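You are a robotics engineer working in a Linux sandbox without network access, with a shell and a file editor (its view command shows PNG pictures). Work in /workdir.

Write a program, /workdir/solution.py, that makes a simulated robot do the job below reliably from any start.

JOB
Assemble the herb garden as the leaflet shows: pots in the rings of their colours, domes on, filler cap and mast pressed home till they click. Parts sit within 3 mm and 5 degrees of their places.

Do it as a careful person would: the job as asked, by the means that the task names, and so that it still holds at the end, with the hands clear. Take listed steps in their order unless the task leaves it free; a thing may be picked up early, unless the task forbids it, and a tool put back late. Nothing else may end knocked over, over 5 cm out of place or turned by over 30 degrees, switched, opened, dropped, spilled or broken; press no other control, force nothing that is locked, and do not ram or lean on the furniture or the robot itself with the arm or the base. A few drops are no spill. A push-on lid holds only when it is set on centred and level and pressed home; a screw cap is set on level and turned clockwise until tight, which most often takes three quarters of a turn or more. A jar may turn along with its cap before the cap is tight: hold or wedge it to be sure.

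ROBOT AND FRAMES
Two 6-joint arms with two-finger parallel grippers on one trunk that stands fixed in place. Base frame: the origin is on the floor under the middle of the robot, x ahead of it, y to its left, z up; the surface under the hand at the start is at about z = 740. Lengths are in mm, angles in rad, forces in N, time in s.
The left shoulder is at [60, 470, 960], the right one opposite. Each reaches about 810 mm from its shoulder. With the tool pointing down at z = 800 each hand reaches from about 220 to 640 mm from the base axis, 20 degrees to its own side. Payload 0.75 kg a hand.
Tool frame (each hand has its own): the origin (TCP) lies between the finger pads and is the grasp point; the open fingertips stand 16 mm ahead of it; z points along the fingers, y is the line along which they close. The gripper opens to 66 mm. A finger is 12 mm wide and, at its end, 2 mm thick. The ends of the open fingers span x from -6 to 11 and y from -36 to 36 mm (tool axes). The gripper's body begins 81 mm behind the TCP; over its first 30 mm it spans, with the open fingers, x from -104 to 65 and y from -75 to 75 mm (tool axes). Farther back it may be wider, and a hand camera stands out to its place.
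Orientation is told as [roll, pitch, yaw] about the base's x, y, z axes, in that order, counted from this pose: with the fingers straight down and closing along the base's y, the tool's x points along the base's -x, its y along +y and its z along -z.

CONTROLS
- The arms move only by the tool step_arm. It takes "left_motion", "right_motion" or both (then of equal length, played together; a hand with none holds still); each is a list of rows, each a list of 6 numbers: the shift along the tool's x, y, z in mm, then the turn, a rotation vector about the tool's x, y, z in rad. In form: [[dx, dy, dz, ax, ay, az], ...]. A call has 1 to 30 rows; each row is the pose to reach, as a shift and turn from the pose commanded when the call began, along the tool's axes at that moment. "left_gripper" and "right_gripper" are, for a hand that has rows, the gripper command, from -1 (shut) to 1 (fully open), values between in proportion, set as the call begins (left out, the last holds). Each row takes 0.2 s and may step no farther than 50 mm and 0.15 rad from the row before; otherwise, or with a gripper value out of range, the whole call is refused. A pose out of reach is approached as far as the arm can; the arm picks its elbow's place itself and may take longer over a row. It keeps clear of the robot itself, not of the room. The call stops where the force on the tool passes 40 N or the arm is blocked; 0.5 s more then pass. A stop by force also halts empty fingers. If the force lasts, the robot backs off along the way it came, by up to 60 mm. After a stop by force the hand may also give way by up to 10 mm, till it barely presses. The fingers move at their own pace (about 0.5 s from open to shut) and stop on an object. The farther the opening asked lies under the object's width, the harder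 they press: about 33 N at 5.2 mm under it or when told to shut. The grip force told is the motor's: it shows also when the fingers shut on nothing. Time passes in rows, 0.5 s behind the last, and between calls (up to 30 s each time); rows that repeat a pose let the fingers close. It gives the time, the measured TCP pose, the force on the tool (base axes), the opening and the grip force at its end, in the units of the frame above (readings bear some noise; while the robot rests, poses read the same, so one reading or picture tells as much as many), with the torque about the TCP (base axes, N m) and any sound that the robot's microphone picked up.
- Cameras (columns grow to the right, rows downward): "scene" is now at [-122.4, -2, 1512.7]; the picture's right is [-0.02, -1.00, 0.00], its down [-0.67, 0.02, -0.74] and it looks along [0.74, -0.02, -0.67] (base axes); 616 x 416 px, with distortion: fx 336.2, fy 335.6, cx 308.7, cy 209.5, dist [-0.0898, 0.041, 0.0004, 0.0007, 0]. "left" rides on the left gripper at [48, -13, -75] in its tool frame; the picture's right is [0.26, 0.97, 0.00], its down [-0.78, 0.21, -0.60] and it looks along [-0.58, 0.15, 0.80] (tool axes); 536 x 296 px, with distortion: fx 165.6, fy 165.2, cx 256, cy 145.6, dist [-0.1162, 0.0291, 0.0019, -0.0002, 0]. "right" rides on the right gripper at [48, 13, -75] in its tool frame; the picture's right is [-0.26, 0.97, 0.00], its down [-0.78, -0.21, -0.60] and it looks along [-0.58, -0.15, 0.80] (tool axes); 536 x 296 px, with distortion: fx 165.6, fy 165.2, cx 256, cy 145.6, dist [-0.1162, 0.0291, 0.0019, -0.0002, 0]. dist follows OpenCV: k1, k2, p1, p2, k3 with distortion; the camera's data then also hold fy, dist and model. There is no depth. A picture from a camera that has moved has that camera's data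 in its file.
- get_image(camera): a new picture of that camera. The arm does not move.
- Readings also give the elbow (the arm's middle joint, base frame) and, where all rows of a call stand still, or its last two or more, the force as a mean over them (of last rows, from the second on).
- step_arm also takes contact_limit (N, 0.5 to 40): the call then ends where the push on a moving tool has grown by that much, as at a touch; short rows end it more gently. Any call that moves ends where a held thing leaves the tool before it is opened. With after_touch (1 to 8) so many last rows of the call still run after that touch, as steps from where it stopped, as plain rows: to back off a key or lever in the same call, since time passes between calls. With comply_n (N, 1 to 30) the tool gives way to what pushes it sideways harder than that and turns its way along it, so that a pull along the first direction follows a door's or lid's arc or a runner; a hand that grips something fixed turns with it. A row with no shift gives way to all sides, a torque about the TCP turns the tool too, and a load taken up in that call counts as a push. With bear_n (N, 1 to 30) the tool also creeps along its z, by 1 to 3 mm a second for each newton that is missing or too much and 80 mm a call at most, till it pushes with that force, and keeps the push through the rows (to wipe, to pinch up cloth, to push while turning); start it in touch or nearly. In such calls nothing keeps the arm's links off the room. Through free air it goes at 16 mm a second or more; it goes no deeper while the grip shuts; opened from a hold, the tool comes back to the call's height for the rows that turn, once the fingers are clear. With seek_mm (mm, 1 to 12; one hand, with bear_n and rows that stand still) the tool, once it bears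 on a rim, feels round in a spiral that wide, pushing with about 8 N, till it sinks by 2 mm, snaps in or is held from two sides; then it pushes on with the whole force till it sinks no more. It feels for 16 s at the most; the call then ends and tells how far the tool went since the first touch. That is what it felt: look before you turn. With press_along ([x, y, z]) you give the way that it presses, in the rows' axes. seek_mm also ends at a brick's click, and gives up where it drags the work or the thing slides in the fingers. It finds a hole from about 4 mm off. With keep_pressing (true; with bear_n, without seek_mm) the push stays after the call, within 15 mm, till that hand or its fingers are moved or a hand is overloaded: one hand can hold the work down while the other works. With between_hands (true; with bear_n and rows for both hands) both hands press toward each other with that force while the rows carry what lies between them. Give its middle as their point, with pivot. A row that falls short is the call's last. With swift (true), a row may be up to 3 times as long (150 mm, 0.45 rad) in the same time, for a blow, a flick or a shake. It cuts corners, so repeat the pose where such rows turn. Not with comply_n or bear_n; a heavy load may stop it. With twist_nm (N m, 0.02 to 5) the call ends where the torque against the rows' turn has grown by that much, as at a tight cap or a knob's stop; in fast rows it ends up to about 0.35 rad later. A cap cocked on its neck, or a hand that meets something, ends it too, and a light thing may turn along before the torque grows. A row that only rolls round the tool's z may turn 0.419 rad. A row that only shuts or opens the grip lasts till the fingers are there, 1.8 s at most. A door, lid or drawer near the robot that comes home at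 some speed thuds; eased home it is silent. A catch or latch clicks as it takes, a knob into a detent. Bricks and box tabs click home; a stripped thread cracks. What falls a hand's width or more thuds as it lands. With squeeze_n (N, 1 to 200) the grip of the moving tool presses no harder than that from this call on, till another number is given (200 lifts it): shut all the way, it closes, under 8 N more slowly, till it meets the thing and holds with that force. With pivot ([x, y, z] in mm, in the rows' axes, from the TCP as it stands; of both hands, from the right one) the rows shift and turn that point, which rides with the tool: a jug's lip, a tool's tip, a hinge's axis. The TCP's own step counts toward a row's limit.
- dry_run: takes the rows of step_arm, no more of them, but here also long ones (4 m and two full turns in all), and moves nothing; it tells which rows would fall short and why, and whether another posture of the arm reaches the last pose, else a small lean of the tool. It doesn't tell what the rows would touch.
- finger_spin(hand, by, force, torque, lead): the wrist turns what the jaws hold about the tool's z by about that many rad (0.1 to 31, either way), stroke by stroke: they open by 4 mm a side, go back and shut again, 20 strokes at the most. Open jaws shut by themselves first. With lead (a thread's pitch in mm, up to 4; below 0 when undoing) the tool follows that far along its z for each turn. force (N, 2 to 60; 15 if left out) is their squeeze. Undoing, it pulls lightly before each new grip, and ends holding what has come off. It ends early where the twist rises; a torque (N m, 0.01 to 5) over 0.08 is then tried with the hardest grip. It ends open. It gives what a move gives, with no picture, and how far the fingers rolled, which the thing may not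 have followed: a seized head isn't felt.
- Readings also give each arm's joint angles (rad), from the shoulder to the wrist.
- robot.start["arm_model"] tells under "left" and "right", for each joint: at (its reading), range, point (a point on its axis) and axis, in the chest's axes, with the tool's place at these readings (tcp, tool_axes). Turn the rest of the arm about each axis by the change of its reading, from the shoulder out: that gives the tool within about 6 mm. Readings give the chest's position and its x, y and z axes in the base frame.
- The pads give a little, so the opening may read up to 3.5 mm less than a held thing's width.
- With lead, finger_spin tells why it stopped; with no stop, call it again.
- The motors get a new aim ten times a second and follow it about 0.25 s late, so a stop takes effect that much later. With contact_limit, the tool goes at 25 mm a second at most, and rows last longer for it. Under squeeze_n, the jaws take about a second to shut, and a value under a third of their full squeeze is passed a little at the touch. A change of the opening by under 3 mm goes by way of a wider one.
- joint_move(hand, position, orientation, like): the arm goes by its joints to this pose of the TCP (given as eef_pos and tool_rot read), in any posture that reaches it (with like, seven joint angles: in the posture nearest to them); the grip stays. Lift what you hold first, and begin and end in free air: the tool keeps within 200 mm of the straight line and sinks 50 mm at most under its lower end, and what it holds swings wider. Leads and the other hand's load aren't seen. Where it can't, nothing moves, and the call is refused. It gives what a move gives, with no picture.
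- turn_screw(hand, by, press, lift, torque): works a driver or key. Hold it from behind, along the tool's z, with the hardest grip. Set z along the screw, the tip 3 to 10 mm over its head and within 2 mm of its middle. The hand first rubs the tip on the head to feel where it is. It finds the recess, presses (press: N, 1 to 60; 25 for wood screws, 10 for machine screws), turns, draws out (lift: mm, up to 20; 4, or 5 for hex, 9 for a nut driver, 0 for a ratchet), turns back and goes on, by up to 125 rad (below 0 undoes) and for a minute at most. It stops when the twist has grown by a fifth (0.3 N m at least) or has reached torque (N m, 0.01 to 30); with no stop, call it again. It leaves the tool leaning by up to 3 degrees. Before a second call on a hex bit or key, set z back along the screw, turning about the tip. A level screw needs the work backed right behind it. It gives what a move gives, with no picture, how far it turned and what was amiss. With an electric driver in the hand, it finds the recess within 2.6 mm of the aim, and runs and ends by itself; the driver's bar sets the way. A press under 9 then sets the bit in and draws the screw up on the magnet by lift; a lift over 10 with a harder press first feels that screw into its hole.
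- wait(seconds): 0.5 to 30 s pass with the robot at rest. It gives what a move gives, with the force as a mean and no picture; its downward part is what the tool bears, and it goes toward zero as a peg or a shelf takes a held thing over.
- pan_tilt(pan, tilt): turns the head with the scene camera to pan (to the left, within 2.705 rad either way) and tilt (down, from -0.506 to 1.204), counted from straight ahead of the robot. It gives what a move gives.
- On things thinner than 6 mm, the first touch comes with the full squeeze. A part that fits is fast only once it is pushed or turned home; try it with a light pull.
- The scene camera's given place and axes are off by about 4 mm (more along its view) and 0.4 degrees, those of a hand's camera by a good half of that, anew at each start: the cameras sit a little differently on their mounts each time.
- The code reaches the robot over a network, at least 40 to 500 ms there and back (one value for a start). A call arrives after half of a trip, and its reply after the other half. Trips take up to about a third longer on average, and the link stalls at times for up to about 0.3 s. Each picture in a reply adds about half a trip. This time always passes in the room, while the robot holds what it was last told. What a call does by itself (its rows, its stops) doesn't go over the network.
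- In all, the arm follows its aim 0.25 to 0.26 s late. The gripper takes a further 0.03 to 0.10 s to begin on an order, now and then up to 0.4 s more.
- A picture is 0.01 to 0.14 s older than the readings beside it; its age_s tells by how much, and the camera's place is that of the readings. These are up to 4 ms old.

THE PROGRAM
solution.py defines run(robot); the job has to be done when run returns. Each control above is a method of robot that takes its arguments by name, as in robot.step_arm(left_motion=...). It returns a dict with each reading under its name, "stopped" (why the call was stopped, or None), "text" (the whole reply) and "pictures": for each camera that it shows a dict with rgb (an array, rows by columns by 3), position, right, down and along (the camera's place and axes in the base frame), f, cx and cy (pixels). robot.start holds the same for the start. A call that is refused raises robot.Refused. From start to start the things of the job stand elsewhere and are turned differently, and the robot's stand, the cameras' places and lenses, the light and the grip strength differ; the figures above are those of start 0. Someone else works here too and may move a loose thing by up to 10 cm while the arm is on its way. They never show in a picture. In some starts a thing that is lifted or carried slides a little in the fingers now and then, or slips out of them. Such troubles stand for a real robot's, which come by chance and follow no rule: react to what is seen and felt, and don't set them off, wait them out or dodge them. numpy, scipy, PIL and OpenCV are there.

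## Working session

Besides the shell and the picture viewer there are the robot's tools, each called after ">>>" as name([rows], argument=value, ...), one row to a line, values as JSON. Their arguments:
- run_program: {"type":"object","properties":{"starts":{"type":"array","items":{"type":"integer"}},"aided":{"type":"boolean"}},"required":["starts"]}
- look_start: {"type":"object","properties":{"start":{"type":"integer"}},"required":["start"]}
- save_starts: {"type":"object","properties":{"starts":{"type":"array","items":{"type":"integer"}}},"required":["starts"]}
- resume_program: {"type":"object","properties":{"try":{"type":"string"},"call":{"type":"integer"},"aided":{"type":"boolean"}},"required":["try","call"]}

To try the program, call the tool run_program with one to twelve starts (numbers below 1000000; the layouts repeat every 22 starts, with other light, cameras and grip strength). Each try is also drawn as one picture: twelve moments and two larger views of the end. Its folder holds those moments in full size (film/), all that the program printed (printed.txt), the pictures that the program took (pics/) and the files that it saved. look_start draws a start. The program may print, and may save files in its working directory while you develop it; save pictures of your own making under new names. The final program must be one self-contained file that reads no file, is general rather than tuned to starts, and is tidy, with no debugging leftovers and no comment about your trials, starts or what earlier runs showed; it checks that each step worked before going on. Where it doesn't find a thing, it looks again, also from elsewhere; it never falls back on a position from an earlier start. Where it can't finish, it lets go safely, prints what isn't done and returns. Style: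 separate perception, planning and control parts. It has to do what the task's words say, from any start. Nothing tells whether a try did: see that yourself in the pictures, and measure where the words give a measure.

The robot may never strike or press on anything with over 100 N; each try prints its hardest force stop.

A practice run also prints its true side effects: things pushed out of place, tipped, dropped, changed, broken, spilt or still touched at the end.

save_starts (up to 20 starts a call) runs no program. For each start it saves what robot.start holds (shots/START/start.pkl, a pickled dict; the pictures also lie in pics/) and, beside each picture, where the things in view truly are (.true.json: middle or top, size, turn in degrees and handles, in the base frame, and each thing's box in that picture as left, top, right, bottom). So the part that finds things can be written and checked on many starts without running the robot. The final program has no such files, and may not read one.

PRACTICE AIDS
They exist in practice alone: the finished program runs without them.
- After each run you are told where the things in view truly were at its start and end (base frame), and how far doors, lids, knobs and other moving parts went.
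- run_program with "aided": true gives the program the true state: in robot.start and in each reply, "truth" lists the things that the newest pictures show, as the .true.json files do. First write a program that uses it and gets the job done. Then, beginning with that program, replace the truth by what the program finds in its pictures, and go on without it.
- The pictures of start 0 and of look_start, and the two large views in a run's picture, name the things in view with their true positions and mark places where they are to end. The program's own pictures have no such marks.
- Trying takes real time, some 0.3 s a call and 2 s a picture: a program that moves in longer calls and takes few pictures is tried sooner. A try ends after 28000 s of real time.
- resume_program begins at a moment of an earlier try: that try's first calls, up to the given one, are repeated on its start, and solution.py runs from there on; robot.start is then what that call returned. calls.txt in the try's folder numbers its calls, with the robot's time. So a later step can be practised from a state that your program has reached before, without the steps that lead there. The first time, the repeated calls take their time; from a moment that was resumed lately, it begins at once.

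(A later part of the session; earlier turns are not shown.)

```bash
cd /workdir; cat src/i_choices.py src/g_routes.py src/f_kinematics.py
```

```text
HOVER = 22.0
REGRASPS = 4
# Turns of the hand about the pinch, away from the true grip: none, slight ones, and larger ones.
SKEWS = [[np.eye(4)]] + [[pose(PINCH - abs(a) * size / 6 * Z, rot(size * DEG * np.array([a, 0, b]))) @ pose(-PINCH)
                          for a in (-0.8, 0, 0.8) for b in (-1, 0, 1) if a or b] for size in (14, 28)]


def backed(tool, distance):
    """The pose on the way in to a grip, which runs between straight down and along the fingers."""
    return shifted(tool, distance * unit(Z - tool[:3, 2]))


def effort(side, poses, room, opening):
    """How awkward the poses are for the arm; infinite if one is out of reach or touches something."""
    postures = [posture(side, poses[0])]
    if postures[0] is None or follow(side, postures[0], straight(poses[0], poses[-1])) is None:
        return np.inf
    postures += [posture(side, tool, postures[0]) for tool in poses[1:]]
    if any(q is None for q in postures):
        return np.inf
    gap = room.gaps([arm_balls(side, q, opening) for q in postures]).min()
    if gap < 0.5:
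        return np.inf
    q, wrist_bend = postures[0], min(abs(q[4]) for q in postures)
    strain = (max(max(stretch(side, tool) for tool in poses) - 540, 0) / 25) ** 2 + (max(q[1] - 1.02, 0) / 0.06) ** 2
    return strain + 8 * np.exp(-gap / 4) + 0.4 * (q[3] ** 2 + q[5] ** 2) + 0.1 / wrist_bend ** 2


def easiest(options, cost):
    """The least cost and the option that has it."""
    costs = [cost(option) for option in options]
    return min(costs), options[int(np.argmin(costs))]


def taking_effort(side, tool, room, opening):
    return effort(side, [tool, lifted(tool, 45), backed(tool, 20), backed(tool, 45), backed(tool, 70)], room, opening)


def best_turn(part, seat, held, room):
    """The effort and the turn of the part with which it is best set on its seat."""
    def cost(turn):
        tool = seat @ turn @ inv(held)
        return effort(part.hand, [tool, backed(tool, 20), backed(tool, 50), lifted(tool, part.entry + HOVER)],
                      room, grip_width(part.shape, inv(held)) + 8)

    return easiest(part.turns, cost)


def best_grip(part, lies, seat, room):
    """The effort and the tool's pose in the part's frame that serve best both to take it and to set it."""
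    plans = []
    for rank, grip in enumerate(part.grips):
        opening = grip_width(part.shape, grip) + 12
        taking, turn = easiest(part.turns, lambda t: taking_effort(part.hand, lies @ t @ grip, room, opening))
        plans.append((0.4 * rank + taking + best_turn(part, seat, inv(grip), room)[0], turn @ grip))
        if plans[-1][0] < 0.4 * rank + 1.0:
            break
    return min(plans, key=lambda plan: plan[0])


def best_touch(side, point, room):
    """The effort and the tool's pose with which the shut fingertips best come down on the point."""
    tools = [leaning(point, bearing(side, point), lean * DEG) @ pose(-FINGERTIP) for lean in (15, 25, 35, 45)]
    return easiest(tools, lambda tool: taking_effort(side, tool, room, 0))


def best_viewpoint(side, target, distance, turn, lean, room):
    """A clear viewpoint near the one that is turned so far from the arm's own bearing."""
    def candidate(change):
        extra_turn, extra_lean, extra_distance = change
        return viewpoint(side, target, distance + extra_distance,
                         bearing(side, target) + turn + extra_turn * DEG, lean + extra_lean * DEG)

    def cost(change):
        q = posture(side, candidate(change))
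        gap = -1 if q is None else room.gaps([arm_balls(side, q, 66)])[0]
        return np.inf if gap < 12 else norm(np.divide(change, (15, 10, 20))) + max(30 - gap, 0) / 4

    for leans in ((0, -10, 10, 20), (-25, -40, -55)):
        least, change = easiest(list(itertools.product((0, -15, 15, -30, 30), leans, (0, 20, 45, 80))), cost)
        if least < np.inf:
            return candidate(change)
    return None


def hand_for(name):
    return PARTS["mast" if name == "holder" else name].hand


def is_worth_a_look(name, T, layout):
    """Whether a thing could stand like that beside the others, and its hand's camera could get near."""
    is_free = clearance(layout.things("holder", "mast"), apply(T, SHAPES[name].hull_points())).min() > 0
    return is_free and norm((T[:3, 3] - SHOULDER[hand_for(name)])[:2]) < 800


def clear_spots(side, room, count=6):
    """The roomiest spots of the table within easy reach, some way apart."""
    spots = np.array([SHOULDER[side] * (1, 1, 0) + (reach * np.cos(angle), reach * np.sin(angle), TABLE_Z + 20)
                      for reach in (430, 480, 380, 530, 330, 580) for angle in np.arange(-1.1, 1.15, 0.1)])
    spots, chosen = spots[np.abs(spots[:, 1]) < 450], []
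    for spot in spots[np.argsort(-clearance(room.things, spots, 100.0), kind="stable")]:
        if all(norm(spot - other) > 110 for other in chosen):
            chosen.append(spot)
    return chosen[:count]


class Regrasp:
    """Plans how a part that cannot be fitted as it lies is set down anew, several times over if need be.

    For each grip and each place on the table it works out the effort that still lies ahead from there.
    """

    def __init__(self, part, seat, room):
        self.part, self.room, self.grips = part, room, part.grips + part.spare_grips
        outline = part.shape.hull_points()
        stops = [(upright(*spot[:2], 0, yaw * DEG) @ part.shape.resting(tilt), 5 + 9 * rank)
                 for spot in clear_spots(part.hand, room) for yaw in range(0, 360, 30)
                 for rank, tilt in enumerate(part.tilts)]
        stops = [stop for stop in stops if clearance(room.things, apply(stop[0], outline)).min() > 20]
        self.places, tolls = [place for place, _ in stops], [toll for _, toll in stops]
        quarter_turns = part.turns[::max(len(part.turns) // 4, 1)]
        reaching = np.reshape([self.best_tool(place, grip, quarter_turns[:4 if abs(place[2, 2]) < 0.9 else 1])[0]
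                               for place in self.places for grip in self.grips], (-1, len(self.grips)))
        self.after_grip = np.r_[[rank / 2 + best_turn(part, seat, inv(grip), room)[0]
                                 for rank, grip in enumerate(part.grips)], [np.inf] * len(part.spare_grips)]
        for _ in range(REGRASPS):
            self.after_place = tolls + (reaching + self.after_grip).min(1)
            self.after_grip = np.vstack([self.after_grip, reaching + self.after_place[:, None]]).min(0)

    def best_tool(self, place, grip, turns):
        """The effort and the tool's pose with which the part is best gripped like that at the place."""
        tools = [place @ turn @ grip for turn in turns]
        from_above = [tool for tool in tools if tool[2, 2] < -0.4 and abs(tool[2, 1]) < 0.55]
        if not from_above:
            return np.inf, None
        opening = grip_width(self.part.shape, grip) + 12
        return easiest(from_above, lambda tool: taking_effort(self.part.hand, tool, self.room, opening))

    def next_grip(self, lies):
        """The tool's poses in the part's frame before and after the fingers close on it, or None.

        Where no grip is in reach, the fingers come a little askew, and the part turns as they close.
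        """
        for skews in SKEWS:
            options = [(*self.best_tool(lies, grip @ skew, self.part.turns), after, skew)
                       for grip, after in zip(self.grips, self.after_grip) for skew in skews]
            cost, tool, after, skew = min(options, key=lambda option: option[0] + option[2])
            if cost + after < np.inf:
                return inv(lies) @ tool, inv(lies) @ tool @ inv(skew)
        return None

    def as_it_hangs(self, tool, held):
        """The place and the tool's pose that bring the held part down on a clear spot without tipping it."""
        side, shape = self.part.hand, self.part.shape

        def on(spot):
            lies = pose(spot, rot(Z * (bearing(side, spot) - bearing(side, tool[:3, 3]))) @ (tool @ held)[:3, :3])
            return shifted(lies, (*(spot - shape.middle(lies))[:2], TABLE_Z - shape.lowest(lies)))

        def cost(place):
            gap = clearance(self.room.things, apply(place, shape.hull_points())).min()
            return taking_effort(side, place @ inv(held), self.room, 66) + max(20 - gap, 0)

        _, place = easiest([on(spot) for spot in clear_spots(side, self.room)], cost)
        return place, place @ inv(held)

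    def next_place(self, tool, held):
        """The place where to set the held part down and the tool's pose for it; any place, if none leads on.

        Where the fingers would meet the table first, they let go just above it.
        """
        best, least = self.as_it_hangs(tool, held), np.inf
        places = sorted(zip(self.places, self.after_place.clip(0, 200)), key=lambda pair: pair[1])
        for drop, (place, ahead) in itertools.product((0, 8), places):
            if ahead + 10 * drop < least:
                cost, there = self.best_tool(lifted(place, drop), inv(held), self.part.turns)
                if ahead + 10 * drop + cost < least:
                    best, least = (place, there), ahead + 10 * drop + cost
        return best


def farthest_reach(trough):
    """The most that an arm must stretch to fit a part with the trough standing there."""
    where, most = {"trough": trough}, 0.0
    for name, part in PARTS.items():
        where[name] = where[part.base] @ part.seat
        above = lifted(where[name], part.entry + HOVER)
        turns = part.turns[::max(len(part.turns) // 8, 1)]
        most = max(most, min(stretch(part.hand, above @ turn @ grip) for turn in turns for grip in part.grips[:2]))
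    return most


def best_trough_place(start, things):
    """Where to draw the trough so that both arms reach all of it and it touches nothing on its way."""
    outline = TROUGH.hull_points()

    def cost(goal):
        twist = twist_between(start, goal)
        return (max(farthest_reach(goal) - 545, 0) / 10) ** 2 + norm(twist[:3]) / 80 + (twist[5] / (15 * DEG)) ** 2

    def crowding(goal):
        way = np.vstack([apply(T, outline) for T in straight(start, goal, 40)])
        return (max(22 - clearance(things, way).min(), 0) / 4) ** 2

    goals = [upright(x, y, TABLE_Z, yaw * DEG)
             for x in range(360, 431, 14) for y in range(-50, 31, 10) for yaw in range(-114, -83, 6)]
    best, least = start, cost(start)
    for own, goal in sorted(((cost(goal), goal) for goal in goals), key=lambda pair: pair[0]):
        if own < least and own + crowding(goal) < least:
            best, least = goal, own + crowding(goal)
    return best


REACH = 597.0
EASY_REACH = 575.0
CRUISE_Z = TABLE_Z + 125
ROUTE_MARGIN = 30.0


def bearing(side, point):
    return float(np.arctan2(*(point[:2] - SHOULDER[side][:2])[::-1]))


def stretch(side, tool):
    return norm(tool[:3, 3] - HAND * tool[:3, 2] - SHOULDER[side])


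def posture(side, tool, near=np.array([0.0, 0, 1.5, 0, 1.2, 0]), spare=1.0):
    """Joint angles for the pose that keep some reserve (spare from 0 to 1) to the arm's limits, or None."""
    wrist = tool[:3, 3] - HAND * tool[:3, 2] - SHOULDER[side]
    if not 250 + 30 * spare < norm(wrist) < REACH + 7 * (1 - spare) or norm(wrist[:2]) < 170 + 30 * spare:
        return None
    q = joint_angles(side, tool, near)
    if q is None or abs(q[4]) < 0.1 * spare or np.minimum(q - JOINT_LOW, JOINT_HIGH - q).min() < 0.03 * spare:
        return None
    return q


def drawn_in(side, tool, limit=EASY_REACH, least=0.0):
    """The pose, shifted level toward the shoulder as far as it takes to reach it."""
    wrist = tool[:3, 3] - HAND * tool[:3, 2] - SHOULDER[side]
    excess = norm(wrist[:2]) - np.sqrt(max(limit ** 2 - wrist[2] ** 2, 1.0))
    return shifted(tool, -max(excess, least) * unit(wrist * (1, 1, 0)))


def viewpoint(side, target, distance, heading, lean, spin=0.0):
    """A tool pose whose camera has the target in the clear, ahead of the fingers."""
    tool = leaning((0, 0, 0), heading, lean, spin)
    camera = np.array([48, 13 if side == "right" else -13, -75])
    return drawn_in(side, shifted(tool, target - apply(tool, camera + distance * (rot(-Y * 18 * DEG) @ Z))))


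def straight(start, goal, step=25.0):
    """The poses after the start on the straight way to the goal."""
    twist = twist_between(start, goal)
    count = int(max(1, np.ceil(norm(twist[:3]) / step), np.ceil(norm(twist[3:]) / (0.004 * step))))
    return [nudged(start, twist * k / count) for k in range(1, count + 1)]


def follow(side, q, poses, spare=1.0):
    """The joint angles that go through the poses without a jump, or None."""
    path = []
    for tool in poses:
        following = posture(side, tool, q, spare)
        if following is None or np.abs(following - q).max() > 0.45:
            return None
        path.append(q := following)
    return path


def finger_points():
    lines = [((x0, y0, 15.6), (x1, y1, z1)) for x0, x1, z1 in ((-3, -25, -52), (3.6, 0, -48), (9.5, 21, -40))
             for y0, y1 in ((0, 5.5), (3.2, 26.5))]
    blade = np.vstack([np.linspace(a, b, 9) for a, b in lines])
    return np.vstack([blade, lattice((-20, 3, 26), (7, 26.5), (-55, -70))])


FINGER_POINTS = finger_points()
HAND_BALLS = np.array([(x, y, -96, 17) for x in (-25, 0, 25) for y in np.linspace(-60, 60, 6)]
                      + [(48, y, -86, 19) for y in (-13, 13)]
                      + [(x, y, z, 20) for x in (-55, -85) for y in (-12, 12) for z in (-100, -130)]
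                      + [(0, 0, -140, 45), (0, 0, -195, 45)], float)


def arm_balls(side, q, opening, cargo=None):
    """Rows of x, y, z and radius that cover the arm and its cargo (points in the tool frame)."""
    tool, points, _ = chain(side, q)
    finger = FINGER_POINTS + Y * opening / 2
    dots = np.vstack([finger, finger * (1, -1, 1)] + ([] if cargo is None else [cargo]))
    links = np.vstack([np.linspace(points[1], points[2], 5)[1:], np.linspace(points[2], points[3], 6)])
    return np.vstack([np.c_[apply(tool, dots), np.zeros(len(dots))],
                      np.c_[apply(tool, HAND_BALLS[:, :3]), HAND_BALLS[:, 3]],
                      np.c_[links, np.full(len(links), 42.0)]])


def clearance(things, centres, radii=0.0):
    """How far each ball is from the posed shapes, up to 50 mm."""
    radii = np.broadcast_to(radii, len(centres))
    gap = np.full(len(centres), 50.0)
    for shape, T in things:
        (low, high), local = shape.bounds, apply(inv(T), centres)
        near = np.flatnonzero(np.maximum.reduce([*(low - local).T, *(local - high).T]) < radii + 50)
        if len(near):
            distance = np.min([solid.distance(local[near]) for solid in shape.solids], axis=0)
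            gap[near] = np.minimum(gap[near], distance - radii[near])
    return gap


class Room:
    """What an arm must keep clear of: the table, its own stand, posed shapes and the other arm."""

    def __init__(self, things, other_arm):
        self.things = things + [(STAND, np.eye(4))]
        self.other_arm = other_arm[other_arm[:, 3] > 0]

    def gaps(self, balls):
        """The least clearance of each set of balls."""
        balls = np.asarray(balls)
        centres, radii = balls[..., :3].reshape(-1, 3), balls[..., 3].ravel()
        apart = (cdist(centres, self.other_arm[:, :3]) - self.other_arm[:, 3]).min(1) - 15
        gap = np.minimum(clearance(self.things, centres, radii), np.minimum(apart, centres[:, 2] - TABLE_Z) - radii)
        return gap.reshape(len(balls), -1).min(1)


def leg(side, q, last):
    """Joint angles on to the last: on the straight way, or by the joints where the wrist would turn over on it."""
    path = follow(side, q, straight(chain(side, q)[0], chain(side, last)[0]), 0.5)
    if path is None or not np.allclose(path[-1], last):
        path = list(np.linspace(q, last, 2 + int(np.abs(last - q).max() / 0.07))[1:])
    return path


def route(side, q, goal, room, opening, cargo):
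    """Joint angles along a way to the goal that keeps clear of the room, or None."""
    start, last = chain(side, q)[0], posture(side, goal, spare=0.5)
    if last is None:
        return None
    near = norm((goal - start)[:2, 3]) < 60
    ways = [[last]] if near or min(start[2, 3], goal[2, 3]) > CRUISE_Z else []
    lifts = [(rise, back) for rise in (0, 40, 80, 130, 200, 280) for back in (0, 60, 140)]
    for rise, back in sorted(lifts, key=lambda lift: lift[0] + 1.5 * lift[1]):
        height = min(max(start[2, 3], goal[2, 3], 0 if near else CRUISE_Z) + rise, 1120)
        above = [posture(side, drawn_in(side, lifted(T, max(height - T[2, 3], 0)), REACH - 10, back), like, 0.5)
                 for T, like in ((start, q), (goal, last))]
        ways += [[above[1], last], [above[0], last], above + [last]]
    ends = [arm_balls(side, end, opening, cargo) for end in (q, last)]
    first_gap, last_gap = room.gaps(ends)
    best, least_lack = None, 0.6
    for way in ways:
        if any(stop is None for stop in way):
            continue
        path = [q]
        for stop in way:
            path += leg(side, path[-1], stop)
        dense = np.array([p for a, b in zip(path, path[1:]) for p in ((a + b) / 2, b)])
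        balls = np.array([arm_balls(side, p, opening, cargo) for p in dense])
        tips = balls[:, 0, :3]
        near_start = first_gap - 2 + 0.15 * np.linalg.norm(tips - ends[0][0, :3], axis=1)
        near_goal = last_gap - 2 + 0.15 * np.linalg.norm(tips - ends[1][0, :3], axis=1)
        wanted = np.minimum(ROUTE_MARGIN, np.minimum(near_start, near_goal))
        lack = ((wanted - room.gaps(balls)) / np.maximum(wanted, 4.0)).max()
        if lack <= 0:
            return path[1:]
        if lack < least_lack:
            best, least_lack = path[1:], lack
    return best


# ======================================================================
# Planning
# ======================================================================

SHOULDER = {"left": np.array([60.0, 470.0, 960.0]), "right": np.array([60.0, -470.0, 960.0])}
UPPER_ARM = np.array([60.0, 0.0, 300.0])
FOREARM = 300.0
HAND = 200.0
FLANGE = np.array([[0.0, 0, 1], [0, 1, 0], [-1, 0, 0]])
JOINT_LOW = np.array([-3.05, -1.81, 0.035, -3.05, -1.83, -3.05])
JOINT_HIGH = np.array([3.05, 1.22, 3.10, 3.05, 2.19, 3.05])


def chain(side, q):
    """The tool's pose, and each joint's point and axis, at the joint angles q."""
    hand = 1.0 if side == "right" else -1.0
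    steps = ((hand * Z, 0.0, 0 * X), (Y, 0.0, UPPER_ARM), (Y, -np.pi / 2, FOREARM * X),
             (hand * X, 0.0, 0 * X), (Y, 0.0, 0 * X), (hand * X, 0.0, HAND * X))
    place, turn, points, axes = SHOULDER[side], np.eye(3), [], []
    for angle, (axis, zero, link) in zip(q, steps):
        points.append(place)
        axes.append(turn @ axis)
        turn = turn @ rot(axis * (angle + zero))
        place = place + turn @ link
    return pose(place, turn @ FLANGE), np.array(points), np.array(axes)


def arm_jacobian(side, q):
    tool, points, axes = chain(side, q)
    return np.vstack([np.cross(axes, tool[:3, 3] - points).T, axes.T])


def joint_angles(side, tool, near):
    """The joint angles nearest to `near` that reach the pose, or None."""
    hand = 1.0 if side == "right" else -1.0
    wrist = tool[:3, 3] - HAND * tool[:3, 2] - SHOULDER[side]
    upper, span = norm(UPPER_ARM), norm(wrist)
    if not 100 < span < upper + FOREARM:
        return None
    crook = np.arctan2(UPPER_ARM[0], UPPER_ARM[2])
    bend = np.arccos((span ** 2 - upper ** 2 - FOREARM ** 2) / (2 * upper * FOREARM))
    lean = np.arctan2(norm(wrist[:2]), wrist[2]) - np.arctan2(FOREARM * np.sin(bend), upper + FOREARM * np.cos(bend))
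    heading = np.arctan2(wrist[1], wrist[0])
    m = (rot(Z * heading) @ rot(Y * (lean + bend - np.pi / 2))).T @ tool[:3, :3] @ FLANGE.T
    options = [np.array([hand * heading, lean - crook, bend + crook,
                         hand * np.arctan2(flip * m[1, 0], -flip * m[2, 0]),
                         flip * np.arccos(np.clip(m[0, 0], -1, 1)),
                         hand * np.arctan2(flip * m[0, 1], flip * m[0, 2])]) for flip in (1, -1)]
    q = min(options, key=lambda option: norm(option - near))
    return q if (q > JOINT_LOW).all() and (q < JOINT_HIGH).all() else None


def gravity_torque(side, q):
    """Roughly what each joint bears (N m) of the arm's weight."""
    tool, points, axes = chain(side, q)
    weights = ((2, points[1:3].mean(0), 8.0), (3, points[2:4].mean(0), 8.0), (6, apply(tool, (-15, 0, -115)), 7.0))
    torque = np.zeros(6)
    for carriers, place, newtons in weights:
        torque[:carriers] += (np.cross(place - points, -Z * newtons) * axes).sum(1)[:carriers] / 1000
    return torque
```

```bash
cd /workdir; cat src/m_arm.py src/m_body.py
```

```text
# ======================================================================
# Control
# ======================================================================

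class Setback(Exception):
    """A step did not go as planned."""


# A picture or a reading that makes no sense counts as a setback too.
SETBACKS = (Setback, ArithmeticError, LookupError, ValueError)


class Link:
    """Calls the robot's controls, hands the readings to the arms, and keeps the last sound that a catch made."""

    def __init__(self, robot):
        self.robot, self.start = robot, robot.start
        self.arms, self.catch = [], None

    def __call__(self, control, **arguments):
        try:
            reply = getattr(self.robot, control)(**arguments)
        except self.robot.Refused as refusal:
            raise Setback(f"{control} was refused: {refusal}") from None
        for sound in re.findall("snap|click|pop", str(reply.get("heard"))):
            self.catch = "open" if sound == "pop" else "shut"
        for arm in self.arms:
            if arm.side + "_eef_pos" in reply:
                arm.note(reply)
        return reply


class Arm:
    """Moves one tool to true poses, making up for the joints' offsets, play and softness."""

    STIFFNESS = np.array([170.0, 280.0, 280.0, 85.0, 250.0, 12.0])
    TOUCH = 13.0

    def __init__(self, link, side):
        self.link, self.side = link, side
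        self.home = leaning(SHOULDER[side] + (280, 0, 70), 0, 0)
        self.offsets = np.zeros(6)
        self.trim = np.zeros((2, 6))
        self.going = np.zeros(6)
        self.strain = np.zeros(6)
        self.cargo, self.held, self.span = None, None, 0.0
        link.arms.append(self)
        self.note(link.start)
        self.command, self.adrift = self.read, True
        self.camera = HandCamera(link.start["pictures"][side], self.read, self.opening)

    @property
    def q(self):
        return self.read_q + self.offsets

    @property
    def tool(self):
        return chain(self.side, self.q)[0]

    def note(self, reply):
        side = self.side
        self.opening = reply[side + "_opening"]
        self.in_touch = norm(reply[side + "_contact_force"]) > self.TOUCH
        self.read_q = np.delete(reply[side + "_joint angles"], 2)
        turn = Rotation.from_euler("xyz", reply[side + "_tool_rot"]).as_matrix()
        self.note_pose(pose(reply[side + "_eef_pos"], turn @ FINGERS_DOWN))

    def note_pose(self, read):
        """Refine the coarse joint readings by the finer reading of the tool's pose."""
        scale = np.array([1, 1, 1, 200, 200, 200.0])
        jacobian = arm_jacobian(self.side, self.read_q) * scale[:, None]
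        miss = twist_between(chain(self.side, self.read_q)[0], read) * scale
        self.read_q = self.read_q + np.linalg.solve(jacobian.T @ jacobian + 100 * np.eye(6), jacobian.T @ miss)
        self.read = read

    def look(self):
        picture = self.link("get_image", camera=self.side)["pictures"][self.side]
        self.note_pose(self.camera.read_tool(picture))
        return self.camera.view(picture, self.tool, self.opening)

    def lead(self, q, going):
        """How far each joint's aim must lie ahead of it while it goes down (-1) or up (1)."""
        torque = gravity_torque(self.side, q)
        middle = np.array([0, -5, -6, 0, 0, 0]) - torque * (0, 2.9, 0, 10, 8, 10)
        play = np.array([2.5, 12 + 1.1 * torque[1], 7.3, 2.5, 3, 3])
        return (middle + going * play) / 1000 + self.trim.mean(0) + going * (self.trim[1] - self.trim[0]) / 2

    def rows(self, path, forces=0.0):
        """The poses to command so that the joints follow the path and the tool pushes with the forces."""
        aims, before = [], self.q + self.strain
        for q, force in zip(path, np.broadcast_to(forces, (len(path), 3))):
            self.strain = arm_jacobian(self.side, q)[:3].T @ force / 1000 / self.STIFFNESS
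            aim = q + self.strain
            self.going = np.clip(self.going + (aim - before) / 0.0008, -1, 1)
            aims.append(chain(self.side, aim - self.offsets + self.lead(q, self.going))[0])
            before = aim
        return aims

    def run(self, path, opening=None):
        play({self: self.rows(path)}, **({} if opening is None else self.fingers(opening)))

    def learn(self, wanted):
        """Adjust the leads by what the last free move fell short of the wanted joint angles."""
        if self.in_touch or self.adrift:
            return
        short = np.clip(wanted - self.q, -0.03, 0.03)
        share = np.array([1 - self.going, 1 + self.going]) / 2
        self.trim += short * (0.3 + 0.7 * share) * (0.4, 0.7, 0.5, 0.15, 0.2, 0.15)

    def miss(self, goal):
        twist = twist_between(self.tool, goal)
        return norm(twist[:3]) + 60 * norm(twist[3:])

    def trace(self, goals, step, spare):
        poses = [T for a, b in zip([self.tool] + goals, goals) for T in straight(a, b, step)]
        return follow(self.side, self.q, poses, spare)

    def can_reach(self, goals):
        return self.trace(goals, 2.5, 0.3) is not None

    def way_through(self, goals, step):
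        path = self.trace(goals, step, 0.0)
        if path is None:
            raise Setback(f"the {self.side} arm cannot reach there")
        return path

    def glide(self, *goals, step=25.0):
        """Go straight through the goals, which may lie in touch with something."""
        self.run(self.way_through(list(goals), step))

    def steer(self, *goals, step):
        """Go straight through goals in free air."""
        path = self.way_through(list(goals), step)
        self.run(path)
        self.learn(path[-1])

    def press(self, depth, newtons):
        """Go straight down, push, and ease off to a light touch that cannot pull on the work."""
        path = self.way_through([lifted(self.tool, -depth)], 2.0)
        way = self.rows(path, -Z)
        push = self.rows(path[-1:] * 6, -np.outer(np.linspace(2, newtons, 6), Z))
        play({self: way + push + push[-1:] * 3 + push[-2::-2]})
        self.strain = np.zeros(6)

    def fingers(self, opening):
        return {self.side + "_gripper": float(np.clip(opening / 33 - 1, -1, 1))}

    def grip(self, opening):
        play({self: [self.command] * 2}, **self.fingers(opening))

    def feel_cargo(self):
        """The fingers close much farther once a held part has left them."""
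        if self.cargo and self.opening < self.span / 2:
            lost, self.cargo = self.cargo, None
            raise Setback(f"the {lost} has slipped out of the hand")

    def release(self):
        self.grip(self.opening + 12)
        self.glide(drawn_in(self.side, backed(self.tool, 45), REACH), step=12)

    def anchor(self, goal):
        """Command a pose outright. Rows count from the last command, which is known only roughly after a stop."""
        self.adrift = False
        turn = Rotation.from_matrix(goal[:3, :3] @ FINGERS_DOWN.T).as_euler("xyz")
        self.link("joint_move", hand=self.side, position=goal[:3, 3].tolist(), orientation=turn.tolist(),
                  like=np.insert(self.read_q, 2, 0).tolist())
        self.command = goal


def play(aims, **options):
    """Send each arm through its poses and let it settle; all lists are equally long."""
    arms = list(aims)
    frames, before = [], [arm.command for arm in arms]
    for frame in zip(*aims.values()):
        twists = [twist_between(a, b) for a, b in zip(before, frame)]
        count = 1 + int(max(max(norm(t[:3]) / 45, norm(t[3:]) / 0.14) for t in twists))
        frames += [[nudged(a, t * (k + 1) / count) for a, t in zip(before, twists)] for k in range(count)]
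        before = frame
    frames.append(before)
    for first in range(0, len(frames), 30):
        chunk = frames[first:first + 30]
        for k, arm in enumerate(arms):
            local = [inv(arm.command) @ frame[k] for frame in chunk]
            options[arm.side + "_motion"] = [np.r_[T[:3, 3], rotvec(T[:3, :3])].tolist() for T in local]
        reply = arms[0].link("step_arm", **options)
        cut_short = reply["stopped"] or "out of reach" in reply["text"]
        for arm, last in zip(arms, chunk[-1]):
            arm.command = arm.read if cut_short else last
        if cut_short:
            for arm in arms[0].link.arms:
                arm.adrift = True
            raise Setback(reply["stopped"] or "a pose was out of reach")


class Body:
    """Both arms and the head, with what they know of the table."""

    HEAD_POSES = ((0.0, 0.8), (-0.2, 0.7), (0.2, 0.9))
    LOOKOUTS = ((600, 330, 0), (420, 300, -25), (520, 60, 0), (270, 230, 0))
    CALIBRATION_POSES = ((0, 25, 0), (-25, 35, -35), (25, 35, 35), (10, 15, -40), (-10, 15, 40))

    def __init__(self, robot):
        self.link = Link(robot)
        self.arms = {side: Arm(self.link, side) for side in SHOULDER}
        self.layout = Layout()
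        self.head, self.head_mount = None, np.eye(4)

    def other(self, arm):
        return self.arms["left" if arm.side == "right" else "right"]

    def hands(self, *without):
        """The hands and their loads as posed shapes."""
        arms = [arm for arm in self.arms.values() if arm not in without]
        return ([(hand_shape(arm.opening), arm.tool) for arm in arms]
                + [(SHAPES[arm.cargo], arm.tool @ arm.held) for arm in arms if arm.cargo])

    def room(self, arm, *without):
        other = self.other(arm)
        return Room(self.layout.things(*without) + self.hands(arm), arm_balls(other.side, other.q, other.opening))

    def travel(self, arm, goal, opening=None):
        cargo = apply(arm.held, SHAPES[arm.cargo].hull_points()) if arm.cargo else None
        path = goal is not None and route(arm.side, arm.q, goal, self.room(arm), max(arm.opening, opening or 0), cargo)
        if not path:
            raise Setback(f"no clear way for the {arm.side} arm")
        arm.run(path, opening=opening)
        arm.learn(path[-1])

    def face(self, arm, target, distance, turn, lean):
        """Bring an empty hand's camera to a view of the target; turn and lean are in degrees."""
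        self.travel(arm, best_viewpoint(arm.side, target, distance, turn * DEG, lean * DEG, self.room(arm)), 66)

    def go_home(self, arm):
        """Clear the scene camera's view; a held part stays upright."""
        if arm.cargo:
            turn = rot(-Z * bearing(arm.side, arm.tool[:3, 3]))
            self.travel(arm, pose(arm.home[:3, 3] + (90, 0, -40), turn @ arm.tool[:3, :3]))
        elif norm((arm.tool - arm.home)[:3, 3]) > 40:
            self.travel(arm, arm.home, opening=66)
        if arm.adrift:
            arm.anchor(arm.command)

    def scene(self, head=HEAD_POSES[0]):
        if head != self.head:
            self.link("pan_tilt", pan=head[0], tilt=head[1])
            self.head = head
        picture = self.link("get_image", camera="scene")["pictures"]["scene"]
        return View(picture, View.camera_of(picture) @ self.head_mount)

    # ---- finding the things

    def other_views(self, by_hand):
        """Pictures of the table from more and more places, each with the hands that it may show."""
        for head in self.HEAD_POSES[1:2 if by_hand else 3]:
            yield self.scene(head), self.hands()
        for side, sign in (("right", -1), ("left", 1)) if by_hand else ():
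            arm = self.arms[side]
            for x, y, turn in self.LOOKOUTS if arm.cargo is None else ():
                with suppress(Setback):
                    self.face(arm, np.array([x, sign * y, TABLE_Z]), 330, sign * turn, 20)
                    yield arm.look(), self.hands(arm)
            self.go_home(arm)

    def survey(self, suspects=(), by_hand=True):
        """Check that the things on the table are where they were; look for the others and for the suspects."""
        layout, view = self.layout, self.scene()
        held = [arm.cargo for arm in self.arms.values()]
        on_table = [name for name in layout.where if layout.on_table(name) and name != "leaflet"]
        sought = [name for name in on_table if name in suspects or seems_moved(layout, view, self.hands(), name)]
        sought += [name for name in SHAPES if name not in [*layout.where, *held]]
        for name in set(sought) - {"trough"}:
            layout.where.pop(name, None)
        lost, views = sought, itertools.chain([(view, self.hands())], self.other_views(by_hand))
        while lost and (seen := next(views, None)):
            missing = search(layout, *seen, lost)
            missing = [name for name in missing if not (by_hand and self.follow_hunches(name, *seen))]
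            lost = [name for name in lost if name in missing or name in layout.handled and not self.inspect(name)]
        for arm in self.arms.values():
            if arm.cargo is None:
                self.go_home(arm)
        if "trough" in lost and ("trough" not in on_table or seems_moved(layout, self.scene(), self.hands(), "trough")):
            raise Setback("the trough is not found")

    def close_views(self, name):
        """Pictures of a thing from near by, each with the hand that it may show."""
        arm = self.arms[hand_for(name)]
        for turn, lean in ((0, 25), (-35, 10), (35, 10)) if arm.cargo is None else ():
            with suppress(Setback):
                self.face(arm, SHAPES[name].middle(self.layout.where[name]), 220, turn, lean)
                yield arm.look(), self.hands(arm)

    def inspect(self, name):
        """Take a close look at how a part lies that may have fallen; tells whether it is seen."""
        return any(not search(self.layout, *seen, [name]) for seen in self.close_views(name))

    def confirm(self, name, guess):
        """Note a thing's pose if a close look bears the guess out; tells whether it does."""
        self.layout.put(name, guess)
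        for view, hands in self.close_views(name):
            fit = self.layout.sight(view, name, 8, hands)
            if fit is None:
                break
            if fit.count > 40:
                self.layout.correct(name, fit.T)
                return True
        del self.layout.where[name]
        return False

    def follow_hunches(self, name, view, hands):
        """Look for a loose thing that stands as it was laid out wherever the view hints at it."""
        if name in (*self.layout.handled, "trough", "leaflet"):
            return False
        guesses = [T for T in hunches(self.layout, view, hands, name) if is_worth_a_look(name, T, self.layout)]
        return any(self.confirm(name, guess) for guess in guesses[:3])

    def calibrate(self):
        """Find the joints' offsets and the head camera's error from views of the trough."""
        first = self.layout.where["trough"]
        calibration, middle = Calibration(first), apply(first, (0, 0, 50))
        for arm in self.arms.values():
            for least, (turn, lean, spin) in itertools.product((0.62, 0.5), self.CALIBRATION_POSES):
                if least < 0.6 and calibration.is_settled(arm.side):
                    break
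                arm.offsets = calibration.offsets(arm.side)
                heading = bearing(arm.side, middle) + turn * DEG
                with suppress(Setback):
                    self.travel(arm, viewpoint(arm.side, middle, 240, heading, lean * DEG, spin * DEG))
                    view = arm.look()
                    fit = self.layout.fit(view, "trough", calibration.expected(arm.side, arm.read_q))
                    if fit.support > least:
                        calibration.add(arm.side, arm.read_q, view.tool, fit)
            self.go_home(arm)
        for side, arm in self.arms.items():
            arm.offsets = calibration.offsets(side)
        view = self.scene()
        again = self.layout.fit(view, "trough", Fit(first, slack_of(3, 0.1, 0.1, 1)))
        if again.support < 0.42 or norm((again.T - first)[:3, 3]) > 4:
            raise Setback("the trough has been moved")
        if not all(map(calibration.is_settled, self.arms)):
            raise Setback("the hands' cameras do not make out the trough")
        correction = calibration.trough() @ inv(levelled(again.T, TABLE_Z))
        self.head_mount = self.head_mount @ inv(view.camera) @ correction @ view.camera
        self.layout.where = {name: correction @ T for name, T in self.layout.where.items()}

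    # ---- a held part

    def check_hold(self, arm):
        """Find the held part again; gives how it has moved in the tool frame."""
        arm.feel_cargo()
        view, loose = arm.look(), slip_slack(arm.tool, arm.held)
        sliding = Fit(view.tool, loose).loosened(np.r_[0, 0, 7, 0, 0, 0][:, None]).slack
        lies = arm.tool @ arm.held
        over_pinch = apply(lies, SHAPES[arm.cargo].hull_points())[:, 2].max() - apply(arm.tool, PINCH)[2]
        sags = [sag for sag in (0, 14, 28, 42) if sag < max(over_pinch, 0) + 8]
        found = self.layout.track(view, arm.cargo, Fit(lies), 0.4 * loose, sliding, sags=sags)
        before, arm.held = arm.held, arm.held if found is None else inv(arm.tool) @ found[0].T
        return arm.held @ inv(before)

    def lift_clear(self, arm, level):
        """Raise the held part to that level, however it slides in the fingers; tells whether it got there."""
        for _ in range(4):
            short = level - SHAPES[arm.cargo].lowest(arm.tool @ arm.held)
            if short < 8:
                return True
            arm.glide(drawn_in(arm.side, lifted(arm.tool, short), REACH), step=10)
            self.check_hold(arm)
        return False
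```

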